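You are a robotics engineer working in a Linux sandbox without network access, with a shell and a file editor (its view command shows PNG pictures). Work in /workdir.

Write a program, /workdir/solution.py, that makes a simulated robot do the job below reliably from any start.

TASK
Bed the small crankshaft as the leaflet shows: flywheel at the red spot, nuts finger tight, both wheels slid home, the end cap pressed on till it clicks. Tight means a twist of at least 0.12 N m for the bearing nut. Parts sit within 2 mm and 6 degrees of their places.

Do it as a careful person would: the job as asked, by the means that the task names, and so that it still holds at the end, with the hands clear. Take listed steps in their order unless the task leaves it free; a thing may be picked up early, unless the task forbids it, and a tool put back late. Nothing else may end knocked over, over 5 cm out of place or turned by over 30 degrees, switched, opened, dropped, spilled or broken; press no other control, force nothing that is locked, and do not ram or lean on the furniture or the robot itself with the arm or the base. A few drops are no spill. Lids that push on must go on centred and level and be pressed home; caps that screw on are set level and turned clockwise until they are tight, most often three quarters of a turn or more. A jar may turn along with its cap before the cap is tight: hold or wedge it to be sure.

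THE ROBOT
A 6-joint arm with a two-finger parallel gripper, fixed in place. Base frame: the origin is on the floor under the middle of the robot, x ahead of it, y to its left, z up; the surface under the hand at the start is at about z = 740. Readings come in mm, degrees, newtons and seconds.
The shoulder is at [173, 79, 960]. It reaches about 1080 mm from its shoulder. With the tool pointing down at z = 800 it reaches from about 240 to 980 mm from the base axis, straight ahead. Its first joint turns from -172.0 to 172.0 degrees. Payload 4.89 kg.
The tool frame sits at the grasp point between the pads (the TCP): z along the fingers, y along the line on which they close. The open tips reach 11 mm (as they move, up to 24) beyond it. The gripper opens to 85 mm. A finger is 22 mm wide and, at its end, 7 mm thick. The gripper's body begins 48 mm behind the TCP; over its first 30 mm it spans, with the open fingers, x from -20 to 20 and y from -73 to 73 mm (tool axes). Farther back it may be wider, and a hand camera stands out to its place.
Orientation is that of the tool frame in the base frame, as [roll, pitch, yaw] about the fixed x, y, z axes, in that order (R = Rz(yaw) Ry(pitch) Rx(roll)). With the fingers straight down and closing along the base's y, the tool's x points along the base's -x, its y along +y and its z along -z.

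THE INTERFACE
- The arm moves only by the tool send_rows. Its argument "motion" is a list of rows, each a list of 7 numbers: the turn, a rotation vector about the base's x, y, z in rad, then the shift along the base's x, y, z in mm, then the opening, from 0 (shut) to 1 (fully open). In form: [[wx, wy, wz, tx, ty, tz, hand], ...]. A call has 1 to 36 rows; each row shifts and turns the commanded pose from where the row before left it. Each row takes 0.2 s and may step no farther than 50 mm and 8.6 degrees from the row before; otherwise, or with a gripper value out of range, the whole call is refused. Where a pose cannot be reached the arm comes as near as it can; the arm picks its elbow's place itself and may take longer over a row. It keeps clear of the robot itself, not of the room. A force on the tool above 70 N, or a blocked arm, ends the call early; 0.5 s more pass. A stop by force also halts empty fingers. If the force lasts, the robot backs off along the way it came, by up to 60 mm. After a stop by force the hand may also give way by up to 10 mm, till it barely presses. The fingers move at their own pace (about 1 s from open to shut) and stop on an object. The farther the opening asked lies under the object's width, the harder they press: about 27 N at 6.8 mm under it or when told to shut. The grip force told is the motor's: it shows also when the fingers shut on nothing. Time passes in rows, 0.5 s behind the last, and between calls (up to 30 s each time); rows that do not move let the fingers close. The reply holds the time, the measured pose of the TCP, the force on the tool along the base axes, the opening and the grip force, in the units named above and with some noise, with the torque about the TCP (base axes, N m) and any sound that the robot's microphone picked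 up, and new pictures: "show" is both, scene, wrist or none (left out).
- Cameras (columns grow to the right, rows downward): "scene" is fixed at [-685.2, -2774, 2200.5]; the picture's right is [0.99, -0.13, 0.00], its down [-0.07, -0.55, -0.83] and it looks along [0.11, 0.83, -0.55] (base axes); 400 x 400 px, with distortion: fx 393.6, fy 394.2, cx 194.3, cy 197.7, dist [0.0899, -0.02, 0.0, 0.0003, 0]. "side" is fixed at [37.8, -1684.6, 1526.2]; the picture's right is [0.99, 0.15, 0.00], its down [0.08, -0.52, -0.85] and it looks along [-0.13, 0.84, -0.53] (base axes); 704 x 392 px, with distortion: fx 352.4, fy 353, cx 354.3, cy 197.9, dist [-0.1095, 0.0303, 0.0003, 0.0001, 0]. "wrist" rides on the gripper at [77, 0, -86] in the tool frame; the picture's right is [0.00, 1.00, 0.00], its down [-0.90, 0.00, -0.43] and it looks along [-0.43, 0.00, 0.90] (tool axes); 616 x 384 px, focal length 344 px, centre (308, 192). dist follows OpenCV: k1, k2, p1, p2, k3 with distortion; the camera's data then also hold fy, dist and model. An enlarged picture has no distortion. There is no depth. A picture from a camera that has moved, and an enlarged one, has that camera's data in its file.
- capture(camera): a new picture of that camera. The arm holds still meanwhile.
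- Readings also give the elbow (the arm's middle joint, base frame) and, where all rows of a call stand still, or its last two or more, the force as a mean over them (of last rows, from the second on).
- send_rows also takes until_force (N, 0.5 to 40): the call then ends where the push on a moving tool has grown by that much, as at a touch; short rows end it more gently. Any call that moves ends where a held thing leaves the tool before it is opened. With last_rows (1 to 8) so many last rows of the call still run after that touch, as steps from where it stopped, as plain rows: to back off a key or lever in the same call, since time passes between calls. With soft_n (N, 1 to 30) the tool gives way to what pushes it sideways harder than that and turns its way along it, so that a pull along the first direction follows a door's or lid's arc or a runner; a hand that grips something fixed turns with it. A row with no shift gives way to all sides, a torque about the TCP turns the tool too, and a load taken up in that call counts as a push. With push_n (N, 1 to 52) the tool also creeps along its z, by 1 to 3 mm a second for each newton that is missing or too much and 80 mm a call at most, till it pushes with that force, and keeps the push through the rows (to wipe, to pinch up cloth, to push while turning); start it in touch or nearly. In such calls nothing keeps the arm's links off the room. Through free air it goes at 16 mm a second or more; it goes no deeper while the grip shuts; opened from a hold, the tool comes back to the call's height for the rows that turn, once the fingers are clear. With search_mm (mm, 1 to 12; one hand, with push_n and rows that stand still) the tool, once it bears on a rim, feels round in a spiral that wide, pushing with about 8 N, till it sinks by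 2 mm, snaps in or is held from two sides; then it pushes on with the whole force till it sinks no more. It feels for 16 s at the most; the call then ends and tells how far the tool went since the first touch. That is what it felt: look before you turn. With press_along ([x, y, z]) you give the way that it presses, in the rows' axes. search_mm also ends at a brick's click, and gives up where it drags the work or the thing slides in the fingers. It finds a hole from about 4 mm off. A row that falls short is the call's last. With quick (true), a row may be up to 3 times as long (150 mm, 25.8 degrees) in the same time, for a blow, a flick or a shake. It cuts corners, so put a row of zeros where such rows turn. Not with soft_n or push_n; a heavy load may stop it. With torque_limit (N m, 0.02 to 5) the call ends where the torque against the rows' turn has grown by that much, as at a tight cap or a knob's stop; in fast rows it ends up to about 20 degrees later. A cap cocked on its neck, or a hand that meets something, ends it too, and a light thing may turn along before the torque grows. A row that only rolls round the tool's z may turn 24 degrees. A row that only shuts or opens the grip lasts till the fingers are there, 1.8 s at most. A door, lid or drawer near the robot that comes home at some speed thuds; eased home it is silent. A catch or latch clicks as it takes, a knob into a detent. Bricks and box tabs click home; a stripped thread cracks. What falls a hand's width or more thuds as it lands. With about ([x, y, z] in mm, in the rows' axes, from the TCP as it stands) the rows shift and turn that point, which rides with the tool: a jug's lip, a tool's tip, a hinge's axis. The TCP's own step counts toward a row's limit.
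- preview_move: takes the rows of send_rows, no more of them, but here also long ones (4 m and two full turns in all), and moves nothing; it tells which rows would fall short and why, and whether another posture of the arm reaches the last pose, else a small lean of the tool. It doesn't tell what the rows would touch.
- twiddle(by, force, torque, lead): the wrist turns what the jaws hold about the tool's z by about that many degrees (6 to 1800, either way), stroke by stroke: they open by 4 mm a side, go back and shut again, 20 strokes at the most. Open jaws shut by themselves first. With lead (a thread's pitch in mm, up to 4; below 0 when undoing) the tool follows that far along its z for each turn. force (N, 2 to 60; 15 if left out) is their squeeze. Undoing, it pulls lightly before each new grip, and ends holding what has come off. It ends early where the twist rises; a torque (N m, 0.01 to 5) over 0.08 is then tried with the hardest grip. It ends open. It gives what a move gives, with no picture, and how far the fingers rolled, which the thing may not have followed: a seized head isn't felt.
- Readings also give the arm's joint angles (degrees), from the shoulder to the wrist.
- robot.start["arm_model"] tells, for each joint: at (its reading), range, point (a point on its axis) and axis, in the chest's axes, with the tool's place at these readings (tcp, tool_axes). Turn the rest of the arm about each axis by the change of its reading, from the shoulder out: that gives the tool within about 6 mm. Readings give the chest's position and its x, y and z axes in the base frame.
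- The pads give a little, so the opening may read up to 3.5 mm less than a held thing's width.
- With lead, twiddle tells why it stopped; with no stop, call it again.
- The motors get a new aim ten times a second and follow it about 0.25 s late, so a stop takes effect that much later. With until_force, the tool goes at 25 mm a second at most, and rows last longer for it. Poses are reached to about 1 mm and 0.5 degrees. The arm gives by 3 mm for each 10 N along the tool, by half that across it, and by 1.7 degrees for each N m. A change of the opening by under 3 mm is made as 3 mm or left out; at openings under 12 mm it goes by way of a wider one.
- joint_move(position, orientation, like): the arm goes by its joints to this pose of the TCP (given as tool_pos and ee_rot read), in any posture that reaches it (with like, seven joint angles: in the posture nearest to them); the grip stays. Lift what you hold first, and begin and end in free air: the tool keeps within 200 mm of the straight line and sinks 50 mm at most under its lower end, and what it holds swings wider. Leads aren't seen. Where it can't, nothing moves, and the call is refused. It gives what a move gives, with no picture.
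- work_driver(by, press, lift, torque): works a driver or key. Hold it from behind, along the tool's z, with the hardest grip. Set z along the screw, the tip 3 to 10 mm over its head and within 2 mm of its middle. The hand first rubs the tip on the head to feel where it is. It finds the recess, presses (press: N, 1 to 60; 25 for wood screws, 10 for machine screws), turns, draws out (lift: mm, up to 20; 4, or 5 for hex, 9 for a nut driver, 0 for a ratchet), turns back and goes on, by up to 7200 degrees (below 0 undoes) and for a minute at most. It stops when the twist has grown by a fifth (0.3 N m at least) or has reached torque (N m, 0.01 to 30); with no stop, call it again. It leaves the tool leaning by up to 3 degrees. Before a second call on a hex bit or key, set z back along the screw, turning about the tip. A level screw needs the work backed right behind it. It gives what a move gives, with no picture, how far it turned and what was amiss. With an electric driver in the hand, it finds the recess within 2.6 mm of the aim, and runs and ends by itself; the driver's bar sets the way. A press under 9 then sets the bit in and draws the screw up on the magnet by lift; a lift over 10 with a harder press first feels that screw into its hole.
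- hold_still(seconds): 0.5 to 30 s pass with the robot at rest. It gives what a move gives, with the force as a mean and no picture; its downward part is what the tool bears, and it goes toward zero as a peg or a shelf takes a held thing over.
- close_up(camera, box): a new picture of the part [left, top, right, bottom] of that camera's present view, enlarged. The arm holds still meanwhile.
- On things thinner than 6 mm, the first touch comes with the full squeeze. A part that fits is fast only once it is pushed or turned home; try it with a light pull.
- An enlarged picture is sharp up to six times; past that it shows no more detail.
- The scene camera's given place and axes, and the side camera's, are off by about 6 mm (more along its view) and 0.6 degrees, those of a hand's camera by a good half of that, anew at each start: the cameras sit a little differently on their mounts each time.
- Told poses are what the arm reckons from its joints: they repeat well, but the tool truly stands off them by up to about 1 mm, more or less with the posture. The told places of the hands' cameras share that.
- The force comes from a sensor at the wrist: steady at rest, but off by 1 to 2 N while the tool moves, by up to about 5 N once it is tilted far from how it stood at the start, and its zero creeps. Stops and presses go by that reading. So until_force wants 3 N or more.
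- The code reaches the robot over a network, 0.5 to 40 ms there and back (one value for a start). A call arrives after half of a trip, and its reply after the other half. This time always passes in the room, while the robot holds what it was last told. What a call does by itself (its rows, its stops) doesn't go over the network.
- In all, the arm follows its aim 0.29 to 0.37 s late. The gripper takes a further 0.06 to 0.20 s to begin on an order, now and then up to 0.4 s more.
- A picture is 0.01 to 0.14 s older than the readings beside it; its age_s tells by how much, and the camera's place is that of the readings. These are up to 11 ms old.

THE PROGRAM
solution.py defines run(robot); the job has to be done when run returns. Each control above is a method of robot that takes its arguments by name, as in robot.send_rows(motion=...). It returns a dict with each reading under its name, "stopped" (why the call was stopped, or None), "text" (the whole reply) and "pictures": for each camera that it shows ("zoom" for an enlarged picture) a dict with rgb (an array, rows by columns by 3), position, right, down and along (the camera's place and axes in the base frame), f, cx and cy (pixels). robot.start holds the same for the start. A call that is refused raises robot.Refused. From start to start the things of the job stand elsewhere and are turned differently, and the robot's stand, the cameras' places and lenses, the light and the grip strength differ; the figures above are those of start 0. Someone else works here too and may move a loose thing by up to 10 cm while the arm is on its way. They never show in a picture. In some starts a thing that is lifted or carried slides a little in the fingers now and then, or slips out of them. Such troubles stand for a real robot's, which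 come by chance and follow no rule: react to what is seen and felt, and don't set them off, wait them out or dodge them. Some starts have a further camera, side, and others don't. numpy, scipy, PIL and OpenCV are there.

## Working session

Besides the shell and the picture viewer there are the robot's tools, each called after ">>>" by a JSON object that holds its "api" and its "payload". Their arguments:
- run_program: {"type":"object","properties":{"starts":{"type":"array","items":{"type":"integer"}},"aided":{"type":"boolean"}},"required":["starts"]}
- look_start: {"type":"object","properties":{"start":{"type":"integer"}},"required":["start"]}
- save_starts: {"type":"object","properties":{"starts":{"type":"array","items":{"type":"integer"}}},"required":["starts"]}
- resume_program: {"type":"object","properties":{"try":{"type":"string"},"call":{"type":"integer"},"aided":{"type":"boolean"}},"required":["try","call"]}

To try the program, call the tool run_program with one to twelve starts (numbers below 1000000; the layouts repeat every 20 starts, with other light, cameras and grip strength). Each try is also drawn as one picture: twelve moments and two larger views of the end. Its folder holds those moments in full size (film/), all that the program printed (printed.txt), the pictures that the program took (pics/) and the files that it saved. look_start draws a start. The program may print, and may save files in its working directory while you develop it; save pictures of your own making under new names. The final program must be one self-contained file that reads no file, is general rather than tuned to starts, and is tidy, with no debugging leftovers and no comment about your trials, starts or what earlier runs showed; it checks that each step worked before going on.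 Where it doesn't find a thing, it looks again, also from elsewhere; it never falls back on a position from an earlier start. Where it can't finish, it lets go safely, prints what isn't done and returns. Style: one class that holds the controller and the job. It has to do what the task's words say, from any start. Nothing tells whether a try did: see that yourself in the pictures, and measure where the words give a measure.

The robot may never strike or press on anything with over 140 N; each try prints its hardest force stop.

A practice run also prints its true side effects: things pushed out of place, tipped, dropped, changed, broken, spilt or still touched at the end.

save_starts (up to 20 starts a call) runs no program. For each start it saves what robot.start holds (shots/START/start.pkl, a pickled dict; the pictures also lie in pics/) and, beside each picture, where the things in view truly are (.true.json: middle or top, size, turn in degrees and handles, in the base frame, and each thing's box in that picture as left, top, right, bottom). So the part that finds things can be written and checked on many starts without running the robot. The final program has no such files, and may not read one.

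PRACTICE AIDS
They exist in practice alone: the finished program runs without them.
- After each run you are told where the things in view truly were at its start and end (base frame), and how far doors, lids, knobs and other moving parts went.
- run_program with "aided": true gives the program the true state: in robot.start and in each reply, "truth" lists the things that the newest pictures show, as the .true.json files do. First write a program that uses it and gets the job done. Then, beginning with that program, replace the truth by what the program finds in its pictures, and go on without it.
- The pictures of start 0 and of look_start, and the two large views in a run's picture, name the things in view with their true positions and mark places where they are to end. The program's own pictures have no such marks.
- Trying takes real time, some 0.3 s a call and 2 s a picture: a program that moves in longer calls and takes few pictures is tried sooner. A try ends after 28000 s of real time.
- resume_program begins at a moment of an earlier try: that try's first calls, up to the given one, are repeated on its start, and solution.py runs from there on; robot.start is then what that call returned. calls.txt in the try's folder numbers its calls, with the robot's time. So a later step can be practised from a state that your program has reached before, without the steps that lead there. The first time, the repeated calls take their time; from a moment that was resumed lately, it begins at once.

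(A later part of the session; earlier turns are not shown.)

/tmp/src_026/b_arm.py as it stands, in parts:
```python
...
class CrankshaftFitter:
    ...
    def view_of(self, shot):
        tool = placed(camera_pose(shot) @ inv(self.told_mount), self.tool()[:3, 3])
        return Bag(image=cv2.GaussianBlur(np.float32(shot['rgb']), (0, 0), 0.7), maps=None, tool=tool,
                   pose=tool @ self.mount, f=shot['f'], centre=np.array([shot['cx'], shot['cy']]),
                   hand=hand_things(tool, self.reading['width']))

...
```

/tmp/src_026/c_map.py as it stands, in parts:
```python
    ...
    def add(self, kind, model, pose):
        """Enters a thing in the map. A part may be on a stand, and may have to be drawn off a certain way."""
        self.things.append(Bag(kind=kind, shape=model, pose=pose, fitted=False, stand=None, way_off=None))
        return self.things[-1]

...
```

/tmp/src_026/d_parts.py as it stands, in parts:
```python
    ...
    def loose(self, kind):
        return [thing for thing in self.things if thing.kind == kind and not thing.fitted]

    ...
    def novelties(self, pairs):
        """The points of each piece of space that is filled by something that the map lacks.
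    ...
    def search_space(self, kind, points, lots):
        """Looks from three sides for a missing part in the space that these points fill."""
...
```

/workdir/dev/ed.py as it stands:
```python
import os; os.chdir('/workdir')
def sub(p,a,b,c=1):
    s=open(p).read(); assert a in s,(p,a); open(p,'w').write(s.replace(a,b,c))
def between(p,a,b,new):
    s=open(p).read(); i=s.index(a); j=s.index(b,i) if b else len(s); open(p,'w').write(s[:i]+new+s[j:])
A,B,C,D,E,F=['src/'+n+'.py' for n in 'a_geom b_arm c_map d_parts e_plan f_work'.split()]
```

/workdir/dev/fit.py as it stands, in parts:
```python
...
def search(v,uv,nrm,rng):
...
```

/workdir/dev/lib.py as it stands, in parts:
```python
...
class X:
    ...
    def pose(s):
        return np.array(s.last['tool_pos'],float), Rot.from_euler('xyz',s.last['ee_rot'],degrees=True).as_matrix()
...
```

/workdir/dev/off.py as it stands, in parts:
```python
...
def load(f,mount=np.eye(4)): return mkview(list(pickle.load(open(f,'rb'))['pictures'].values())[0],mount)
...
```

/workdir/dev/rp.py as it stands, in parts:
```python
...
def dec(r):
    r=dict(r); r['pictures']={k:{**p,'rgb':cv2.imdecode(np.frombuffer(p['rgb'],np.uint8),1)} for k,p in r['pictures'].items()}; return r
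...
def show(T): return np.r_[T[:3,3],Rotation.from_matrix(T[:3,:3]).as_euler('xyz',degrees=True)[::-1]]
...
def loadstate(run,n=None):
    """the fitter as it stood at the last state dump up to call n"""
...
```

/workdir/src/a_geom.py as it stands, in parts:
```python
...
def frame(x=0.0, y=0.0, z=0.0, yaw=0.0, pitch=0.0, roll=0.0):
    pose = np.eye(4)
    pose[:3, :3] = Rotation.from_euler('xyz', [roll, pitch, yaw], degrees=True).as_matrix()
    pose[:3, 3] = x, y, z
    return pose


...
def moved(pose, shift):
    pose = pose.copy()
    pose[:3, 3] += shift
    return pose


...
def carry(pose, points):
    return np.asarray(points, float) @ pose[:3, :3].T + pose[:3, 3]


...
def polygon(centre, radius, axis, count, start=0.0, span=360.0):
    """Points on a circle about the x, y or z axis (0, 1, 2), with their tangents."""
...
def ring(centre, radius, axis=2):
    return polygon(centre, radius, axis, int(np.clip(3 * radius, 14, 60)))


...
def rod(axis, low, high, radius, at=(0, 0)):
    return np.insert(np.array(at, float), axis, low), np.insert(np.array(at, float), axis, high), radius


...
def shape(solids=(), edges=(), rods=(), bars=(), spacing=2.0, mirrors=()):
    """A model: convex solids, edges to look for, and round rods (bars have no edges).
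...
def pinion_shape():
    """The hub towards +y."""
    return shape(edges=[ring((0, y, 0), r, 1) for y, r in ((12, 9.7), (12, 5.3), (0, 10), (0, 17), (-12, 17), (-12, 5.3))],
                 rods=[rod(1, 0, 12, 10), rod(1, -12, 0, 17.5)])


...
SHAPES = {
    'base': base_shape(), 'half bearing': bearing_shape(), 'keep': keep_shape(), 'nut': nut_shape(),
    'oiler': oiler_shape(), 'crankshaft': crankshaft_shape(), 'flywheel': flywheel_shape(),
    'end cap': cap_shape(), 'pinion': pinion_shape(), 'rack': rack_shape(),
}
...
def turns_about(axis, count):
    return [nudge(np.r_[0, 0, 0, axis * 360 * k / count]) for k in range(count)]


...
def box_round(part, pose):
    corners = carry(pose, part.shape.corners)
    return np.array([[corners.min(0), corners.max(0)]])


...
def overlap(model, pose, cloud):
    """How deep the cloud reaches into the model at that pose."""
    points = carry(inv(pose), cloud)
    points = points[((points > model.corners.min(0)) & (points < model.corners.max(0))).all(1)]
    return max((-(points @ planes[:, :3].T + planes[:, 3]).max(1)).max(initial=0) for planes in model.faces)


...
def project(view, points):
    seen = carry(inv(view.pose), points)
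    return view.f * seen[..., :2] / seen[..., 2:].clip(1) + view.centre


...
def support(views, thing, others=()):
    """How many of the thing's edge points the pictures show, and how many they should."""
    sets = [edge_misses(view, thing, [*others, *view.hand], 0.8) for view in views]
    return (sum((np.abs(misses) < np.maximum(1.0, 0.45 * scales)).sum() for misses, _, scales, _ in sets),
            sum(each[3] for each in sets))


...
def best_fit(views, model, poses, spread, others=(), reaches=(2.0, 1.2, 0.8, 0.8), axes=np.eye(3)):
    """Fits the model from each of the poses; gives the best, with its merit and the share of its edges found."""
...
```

View /workdir/dev/a.png

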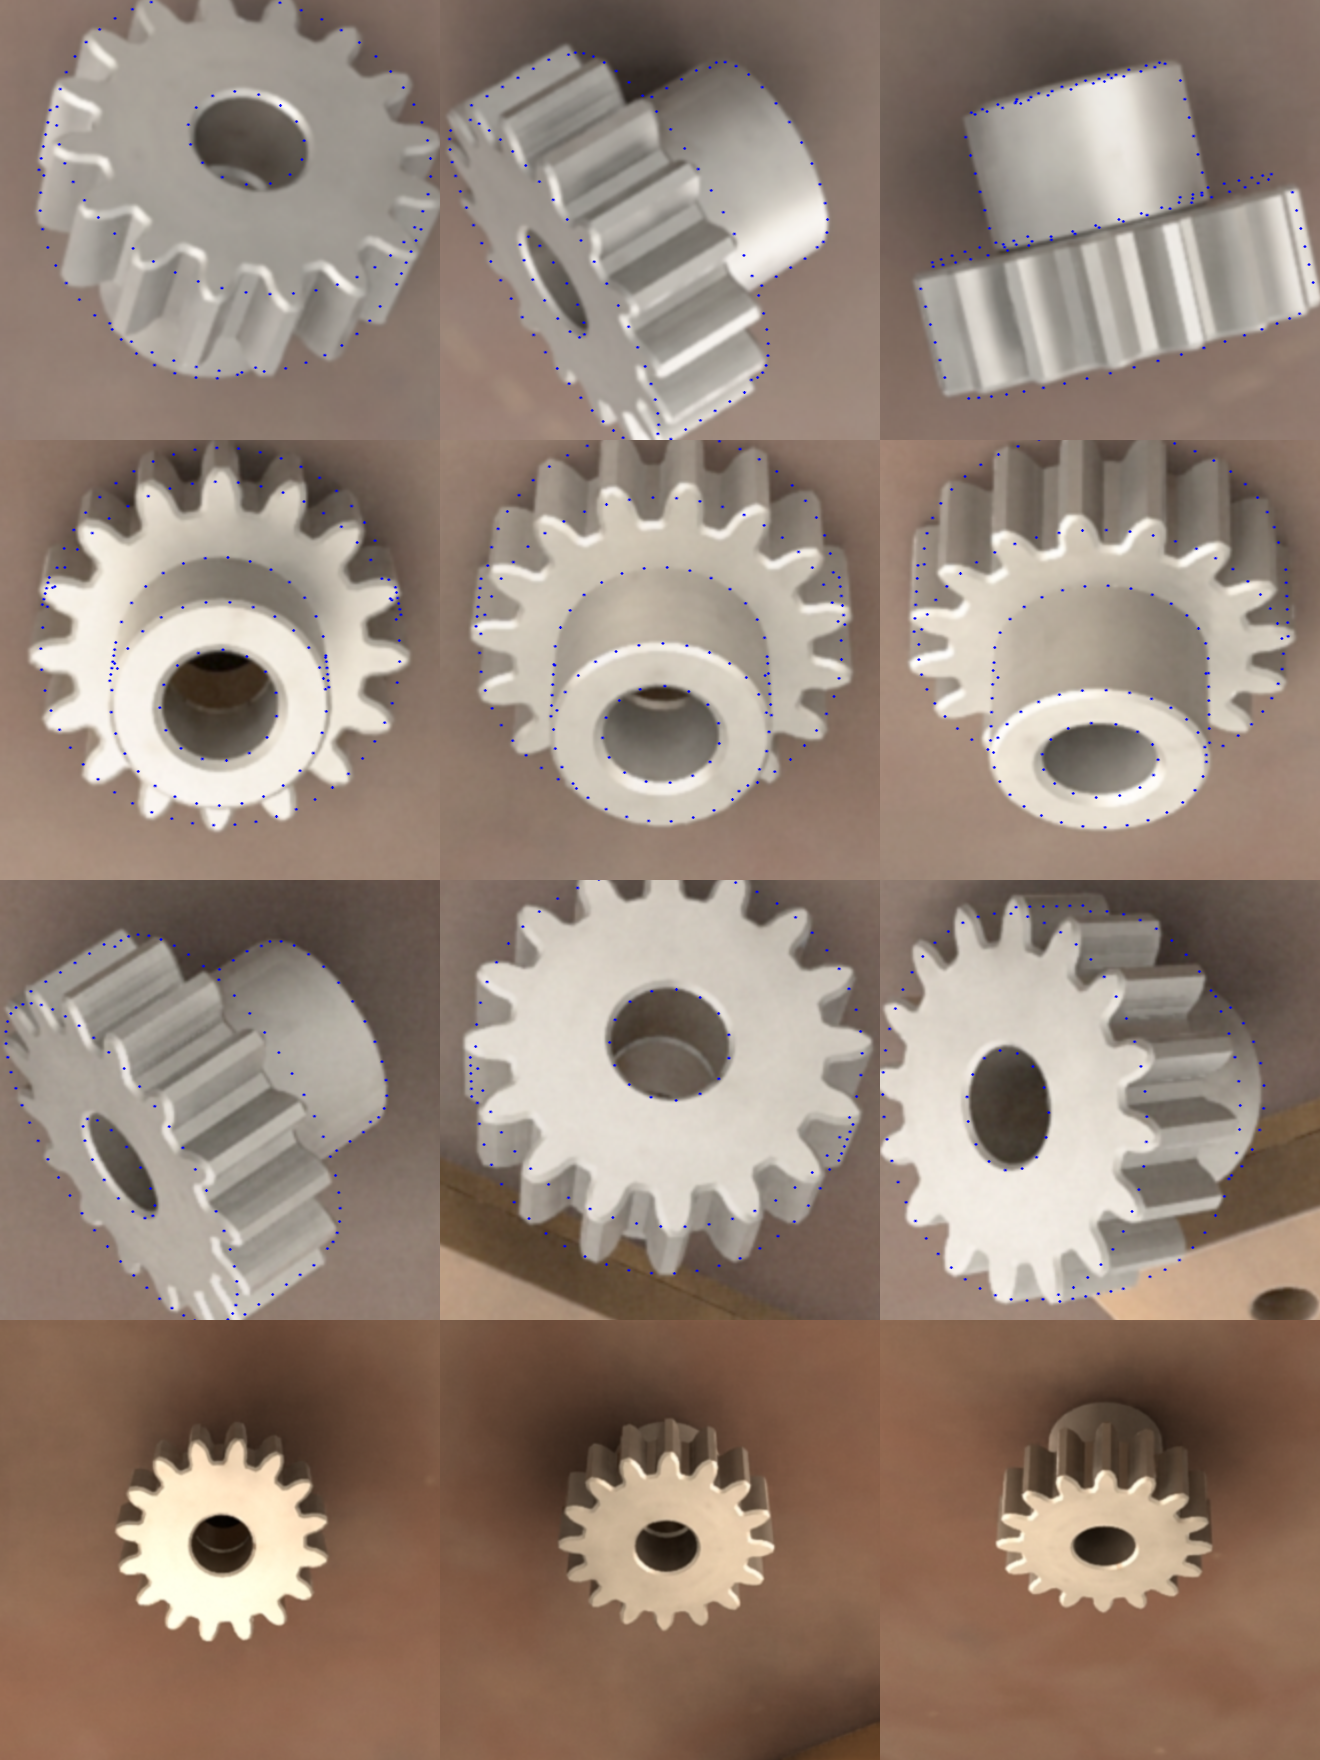

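```bash
cd /workdir; cat > dev/t38.py <<'E'
# collect the search_space calls of earlier runs
from rp import *
import re
out=[]
for d in sorted(glob.glob('/workdir/runs/'+sys.argv[1])):
    run=os.path.basename(d); L=open(d+'/log.txt').read().split('\n'); R=None; last=0; N=[]
    for k,l in enumerate(L):
        m=re.match(r'\[(\d+)\] (\w*)',l)
        if not m: continue
        n=int(m.group(1))
        if m.group(2) in('search_space','novelties') and n>last:
            if R is None: s0=loadstate(run,n); R=s0.f.R; first=pickle.load(open(d+'/first.pk','rb'))
            ns=sorted(int(os.path.basename(p)[5:-3]) for p in glob.glob(d+'/state*.pk')); kk=max(x for x in ns if x<n)
            st=pickle.load(open(f'{d}/state{kk}.pk','rb')); th=st['things']
            def view(i):
                s0.reading=next(r for _,_,r in R[i::-1] if 'tool_pos' in r); return s0.view_of(list(dec(R[i][2])['pictures'].values())[0])
            if m.group(2)=='novelties':
                news=[view(i) for i in range(last+1,n+1) if R[i][0]=='capture'][-len(first):]
                s0.things=[t for t in th if t.kind!='unknown']
                N=s0.novelties([(min(first,key=lambda o:norm(o.pose-v.pose)),v) for v in news]); last=n; continue
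            V=[view(i) for i in range(last+1,n+1) if R[i][0]=='close_up'][-3:]
            for v in V: v.image=np.uint8(v.image.round())
            kind=next(re.search(r'lose ([a-z ]+) \[',x).group(1) for x in L[k::-1] if 'lose' in x)
            res=eval(l.split('search_space ')[1])
            table=any('search_table' in x for x in L[k+1:k+8] if int((re.match(r'\[(\d+)',x) or [0,0])[1])>=n) and not next('search_table' in x for x in L[k::-1] if 'search_table' in x or 'novelties' in x)
            miss=lambda p:sum(norm(project(v,p[p[:,2]<p[:,2].min()+2*SHAPES[kind].size].mean(0))-(308,192)) for v in V)
            pts=min(N,key=miss) if table and N else None
            out.append(Bag(run=run,n=n,kind=kind,views=V,points=pts,things=[(t.kind,t.pose,t.shape if t.kind not in SHAPES else None) for t in th if t.kind not in('unknown','surroundings','leaflet')],base=s0.base.pose,res=res and s0.base.pose@frame(*res[0][1])))
        last=n
print(len(out),sum(len(c.res)>0 for c in out),sum(c.points is not None for c in out)); pickle.dump(out,open('/workdir/dev/'+sys.argv[2],'wb'))
E
(python dev/t38.py '025_start1[0-5]' sp0.pk; python dev/t38.py '026_*' sp2.pk) & (python dev/t38.py '025_start1[6-9]' sp1.pk;  python dev/t38.py '025_start[89]' sp3.pk); wait; rm dev/spaces.pk
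```

```text
53 15 40
60 22 47
11 5 9
41 25 36
```

```bash
cd /workdir/dev; cat > /tmp/e.py <<'E'
exec(open('ed.py').read())
between(A,'def pinion_shape','def stand_shape','''def pinion_shape():
    """The hub towards +y. Little weight is given to the toothed rims."""
    edges = [ring((0, y, 0), r, 1) for y, r in ((12, 9.7), (0, 10))]
    edges += [polygon((0, y, 0), r, 1, 24) for y, r in ((12, 5.3), (-12, 5.3), (0, 17.3), (-12, 17.3))]
    return shape(edges=edges, rods=[rod(1, 0, 12, 10), rod(1, -12, 0, 17.6)])


''')
between(A,'''    return best_fit(views, model, poses, (2, 2, 2, 4, 4, 4), others, (3, 2, 1.5, 1.2, 0.8, 0.8))''',None,'''    best = best_fit(views, model, poses, (2, 2, 2, 4, 4, 4), others, (3, 2, 1.5, 1.2, 0.8, 0.8))
    if best.share < 0.45:
        return best
    lookalikes = [best.pose @ flip @ roll for flip in turns_about(Z, 2) for roll in turns_about(Y, 18)]
    return best_fit(views, model, lookalikes, (1, 1, 1, 8, 8, 8), others, (2, 1.5, 1.2, 0.8, 0.8))
''')
between(D,'''            if part.share > 0.6 and part.merit''',None,'''            if part.share > 0.6 and support(views, part, others)[0] > 0.35 * support(views, part)[1]:
                if part.merit > 100 or self.could_lie(part):
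                    self.add(kind, model, part.pose)
                    return

    def could_lie(self, part):
        """Whether a part could lie so: sunk into nothing, and borne by something."""
        cloud = self.cloud(part.pose[:3, 3], part.shape.size + 10, self.loose('unknown'))
        height = box_round(part, part.pose)[0, 0, 2] - self.table
        return height > -3 and overlap(part.shape, part.pose, cloud) < 4 and (
            height < 3 or overlap(part.shape, moved(part.pose, -5 * Z), cloud) > 2)
''')
E
python /tmp/e.py; cd ..; cat > dev/t43.py <<'E'
from rp import *
class S(CrankshaftFitter):
    def __init__(s,c):
        s.things=[Bag(kind=k,pose=p,shape=sh or SHAPES[k],fitted=True) for k,p,sh in c.things]; s.held=None; s.table=c.base[2,3]; s.V=list(c.views)
        for t in s.things: t.shape.mirrors=t.shape.mirrors or ()
    def lacks(s,k): return True
    def look_at(s,*a): return s.V.pop(0) if s.V else None
ctf=coarse_to_fine; log=[]
def coarse_to_fine(*a):
    t=ctf(*a); log.append('%.2f'%t.share); return t
seen=set()
for f in sys.argv[2:]:
  for c in pickle.load(open('/workdir/dev/'+f,'rb')):
    if c.points is None or c.kind not in sys.argv[1].split(','): continue
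    mid=carry(inv(c.base),c.points.mean(0)); key=(c.run,c.kind,*np.round(mid/25))
    if key in seen and not len(c.res): continue
    seen.add(key)
    for v in c.views: v.image=np.float32(v.image)
    s=S(c); n=len(s.things); log.clear(); t0=time.time(); s.search_space(c.kind,c.points,10)
    print(c.run[4:],c.n,c.kind,mid.round(),len(c.points),'%.0fs'%(time.time()-t0),*log,'| was',show(inv(c.base)@c.res)[:3].round() if len(c.res) else None,'now',show(inv(c.base)@s.things[-1].pose).round() if len(s.things)>n else None,flush=True)
E
python dev/t43.py pinion,nut sp0.pk sp2.pk > dev/o0.txt 2>&1 & python dev/t43.py pinion,nut sp1.pk sp3.pk > dev/o1.txt 2>&1; wait; cat dev/o0.txt dev/o1.txt
```

```text
Still running in the background as job /tmp/bash_jobs.1000/72c080a28829 (pid 8222).
```

```bash
cd /workdir; ls; ls src dev | head -150; wc -l src/*.py; cat /tmp/bash_jobs.1000/72c080a28829/rc 2>/dev/null; cat dev/o0.txt dev/o1.txt
```

```text
dev
pics
runs
shots
solution.py
src
start0
dev:
a.png
a0.png
a1.png
all0.png
all1.png
b.png
blobs.pk
build.sh
c.png
cal.pkl
calls.py
cases.py
core.py
d.png
e1.py
ed.py
fit.py
held.py
keep_solution.py
lib.py
ls.py
mont.py
nuts.pk
o0.txt
o1.txt
off.py
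p1.pkl
pics.py
rec.py
res0.pk
res1.pk
rp.py
sp0.pk
sp1.pk
sp2.pk
sp3.pk
t1.py
t10.py
t11.py
t12.py
t13.py
t14.py
t15.py
t16.py
t17.py
t18.py
t19.py
t2.py
t20.py
t21.py
t22.py
t23.py
t24.py
t25.py
t26.py
t27.py
t28.py
t29.py
t3.py
t30.py
t31.py
t32.py
t33.py
t34.py
t35.py
t36.py
t37.py
t38.py
t39.py
t4.py
t40.py
t41.py
t42.py
t43.py
t5.py
t6.py
t7.py
t8.py
t9.py
x1.py
x2.py
x3.py
x36.py
x4.py
x5.py
x6.py

src:
a_geom.py
b_arm.py
c_map.py
d_parts.py
e_plan.py
f_work.py
  816 src/a_geom.py
  232 src/b_arm.py
   99 src/c_map.py
  163 src/d_parts.py
  184 src/e_plan.py
  331 src/f_work.py
 1825 total
0
start10 552 pinion [ 70. 228.  22.] 567 6s | was None now [  72.  232.   15.  113.  -52. -120.]
start10 564 pinion [-21.   7.  55.] 743 51s | was None now None
start10 573 pinion [104.   8.  28.] 115 54s | was None now None
start10 580 pinion [-44. -61.  31.] 35 48s | was None now None
start10 635 pinion [ 70. 227.  22.] 578 7s | was [ 72. 232.  16.] now [ 72. 232.  16.  47. -56. -66.]
start12 354 nut [-23.  -1.  54.] 1485 75s | was [-9. -9. 40.] now None
start12 432 nut [-23.   1.  53.] 1523 78s | was [-13.  -1.  40.] now [-15.  15.  90. -74. -29.  77.]
start12 460 nut [-22.  -0.  52.] 1503 95s | was [-16. -14.  66.] now None
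start12 881 pinion [-24.   1.  47.] 1355 83s | was None now None
start12 888 pinion [ 73. 227.  20.] 527 9s | was [ 75. 230.  11.] now [ 74. 230.  11. -28.   1.  90.]
start13 625 pinion [ 85. 152.  19.] 507 10s | was [ 86. 152.  12.] now [ 87. 152.  12.  60.  -0.  91.]
start14 667 pinion [115. 330.  28.] 437 8s | was None now [ 120.  331.   12. -140.   -0.   89.]
start14 678 pinion [-23.   2.  53.] 1295 72s | was None now None
start14 687 pinion [105.   7.  26.] 202 74s | was None now None
start14 693 pinion [91. -0. 72.] 32 81s | was None now None
start14 702 pinion [-44. -61.  29.] 38 55s | was None now None
start14 767 pinion [115. 330.  28.] 437 7s | was [120. 331.  12.] now [120. 331.  12. -21.  -0.  89.]
start15 585 pinion [-23.   1.  55.] 1320 58s | was None now None
start15 592 pinion [ 68. 172.  19.] 542 6s | was [ 70. 173.  12.] now [ 70. 173.  12.  47.   1.  90.]
start105 322 nut [-22.   3.  52.] 1270 79s | was [-14.  -0.  40.] now None
start105 397 nut [-22.   4.  51.] 1263 76s | was [-17. -13.  36.] now None
start105 429 nut [-22.   1.  53.] 1436 73s | was [-15.   1.  41.] now None
start16 590 pinion [124. 385.  43.] 1295 6s | was None now [ 128.  390.   12. -109.    1.  -90.]
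start16 602 pinion [-23.  -0.  52.] 1523 50s | was None now None
start16 610 pinion [104.   3.  27.] 244 56s | was None now None
start16 618 pinion [-44. -62.  29.] 27 72s | was None now None
start16 625 pinion [88.  0. 81.] 10 41s | was None now None
start16 694 pinion [-45. -65.  29.] 40 89s | was None now None
start19 449 nut [-23.   2.  52.] 1258 96s | was [-17. -13.  67.] now None
start19 480 nut [-23.   1.  54.] 1454 12s | was [-15.  -3.  57.] now [-18. -20.  85.  -1. -69. 121.]
start19 521 nut [103.   3.  40.] 478 69s | was [105.   4.  -4.] now None
start19 563 nut [-23.   3.  52.] 1318 70s | was [-17. -19.  67.] now None
start8 481 nut [-23.  -0.  52.] 1407 69s | was [-16.  -9.  39.] now None
start8 571 nut [-23.   1.  52.] 1562 69s | was [-11.   3.  47.] now None
start8 600 nut [-22.  -0.  52.] 1522 82s | was [-16.  12.  41.] now None
start8 947 pinion [  7. 188.  19.] 457 8s | was None now [  7. 190.  16. -31.  48. -51.]
start8 959 pinion [-24.   4.  52.] 1195 65s | was None now None
start8 971 pinion [106.   7.  29.] 192 97s | was None now None
start8 981 pinion [124.  78.  20.] 114 80s | was None now None
start8 987 pinion [84. 34. 99.] 41 81s | was None now None
start8 1038 pinion [  8. 188.  19.] 434 7s | was [  7. 190.  15.] now [  7. 190.  16.  12.  -1. -31.]
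start9 324 nut [-22.   0.  53.] 1223 55s | was [-13.  -2.  42.] now None
start9 403 nut [-22.  -2.  53.] 1281 53s | was [-14.  -4.  44.] now None
start9 412 nut [103.   5.  48.] 616 26s | was [102. -18.  50.] now [106.  48.  49. -48.   0.   1.]
start9 446 nut [-22.   1.  52.] 1285 55s | was [-13.  -2.  41.] now None
start9 456 nut [102.   7.  48.] 660 50s | was [102. -12.  61.] now None
start9 490 nut [-22.   0.  52.] 1301 49s | was [-20.  -9.  71.] now None
start9 499 nut [103.   9.  48.] 610 39s | was [106.  15.  -3.] now [108.  48.  51.  74.  -6.  -8.]
start9 533 nut [-22.  -1.  52.] 1267 54s | was [-20. -21.  64.] now None
start9 544 nut [103.   8.  48.] 604 30s | was [106. -12.  -3.] now [108.  48.  51. 133.   6.  -7.]
start9 1122 pinion [ 14. 287.  22.] 576 7s | was [ 14. 289.  16.] now [ 14. 290.  15.  49. -32. -40.]
```

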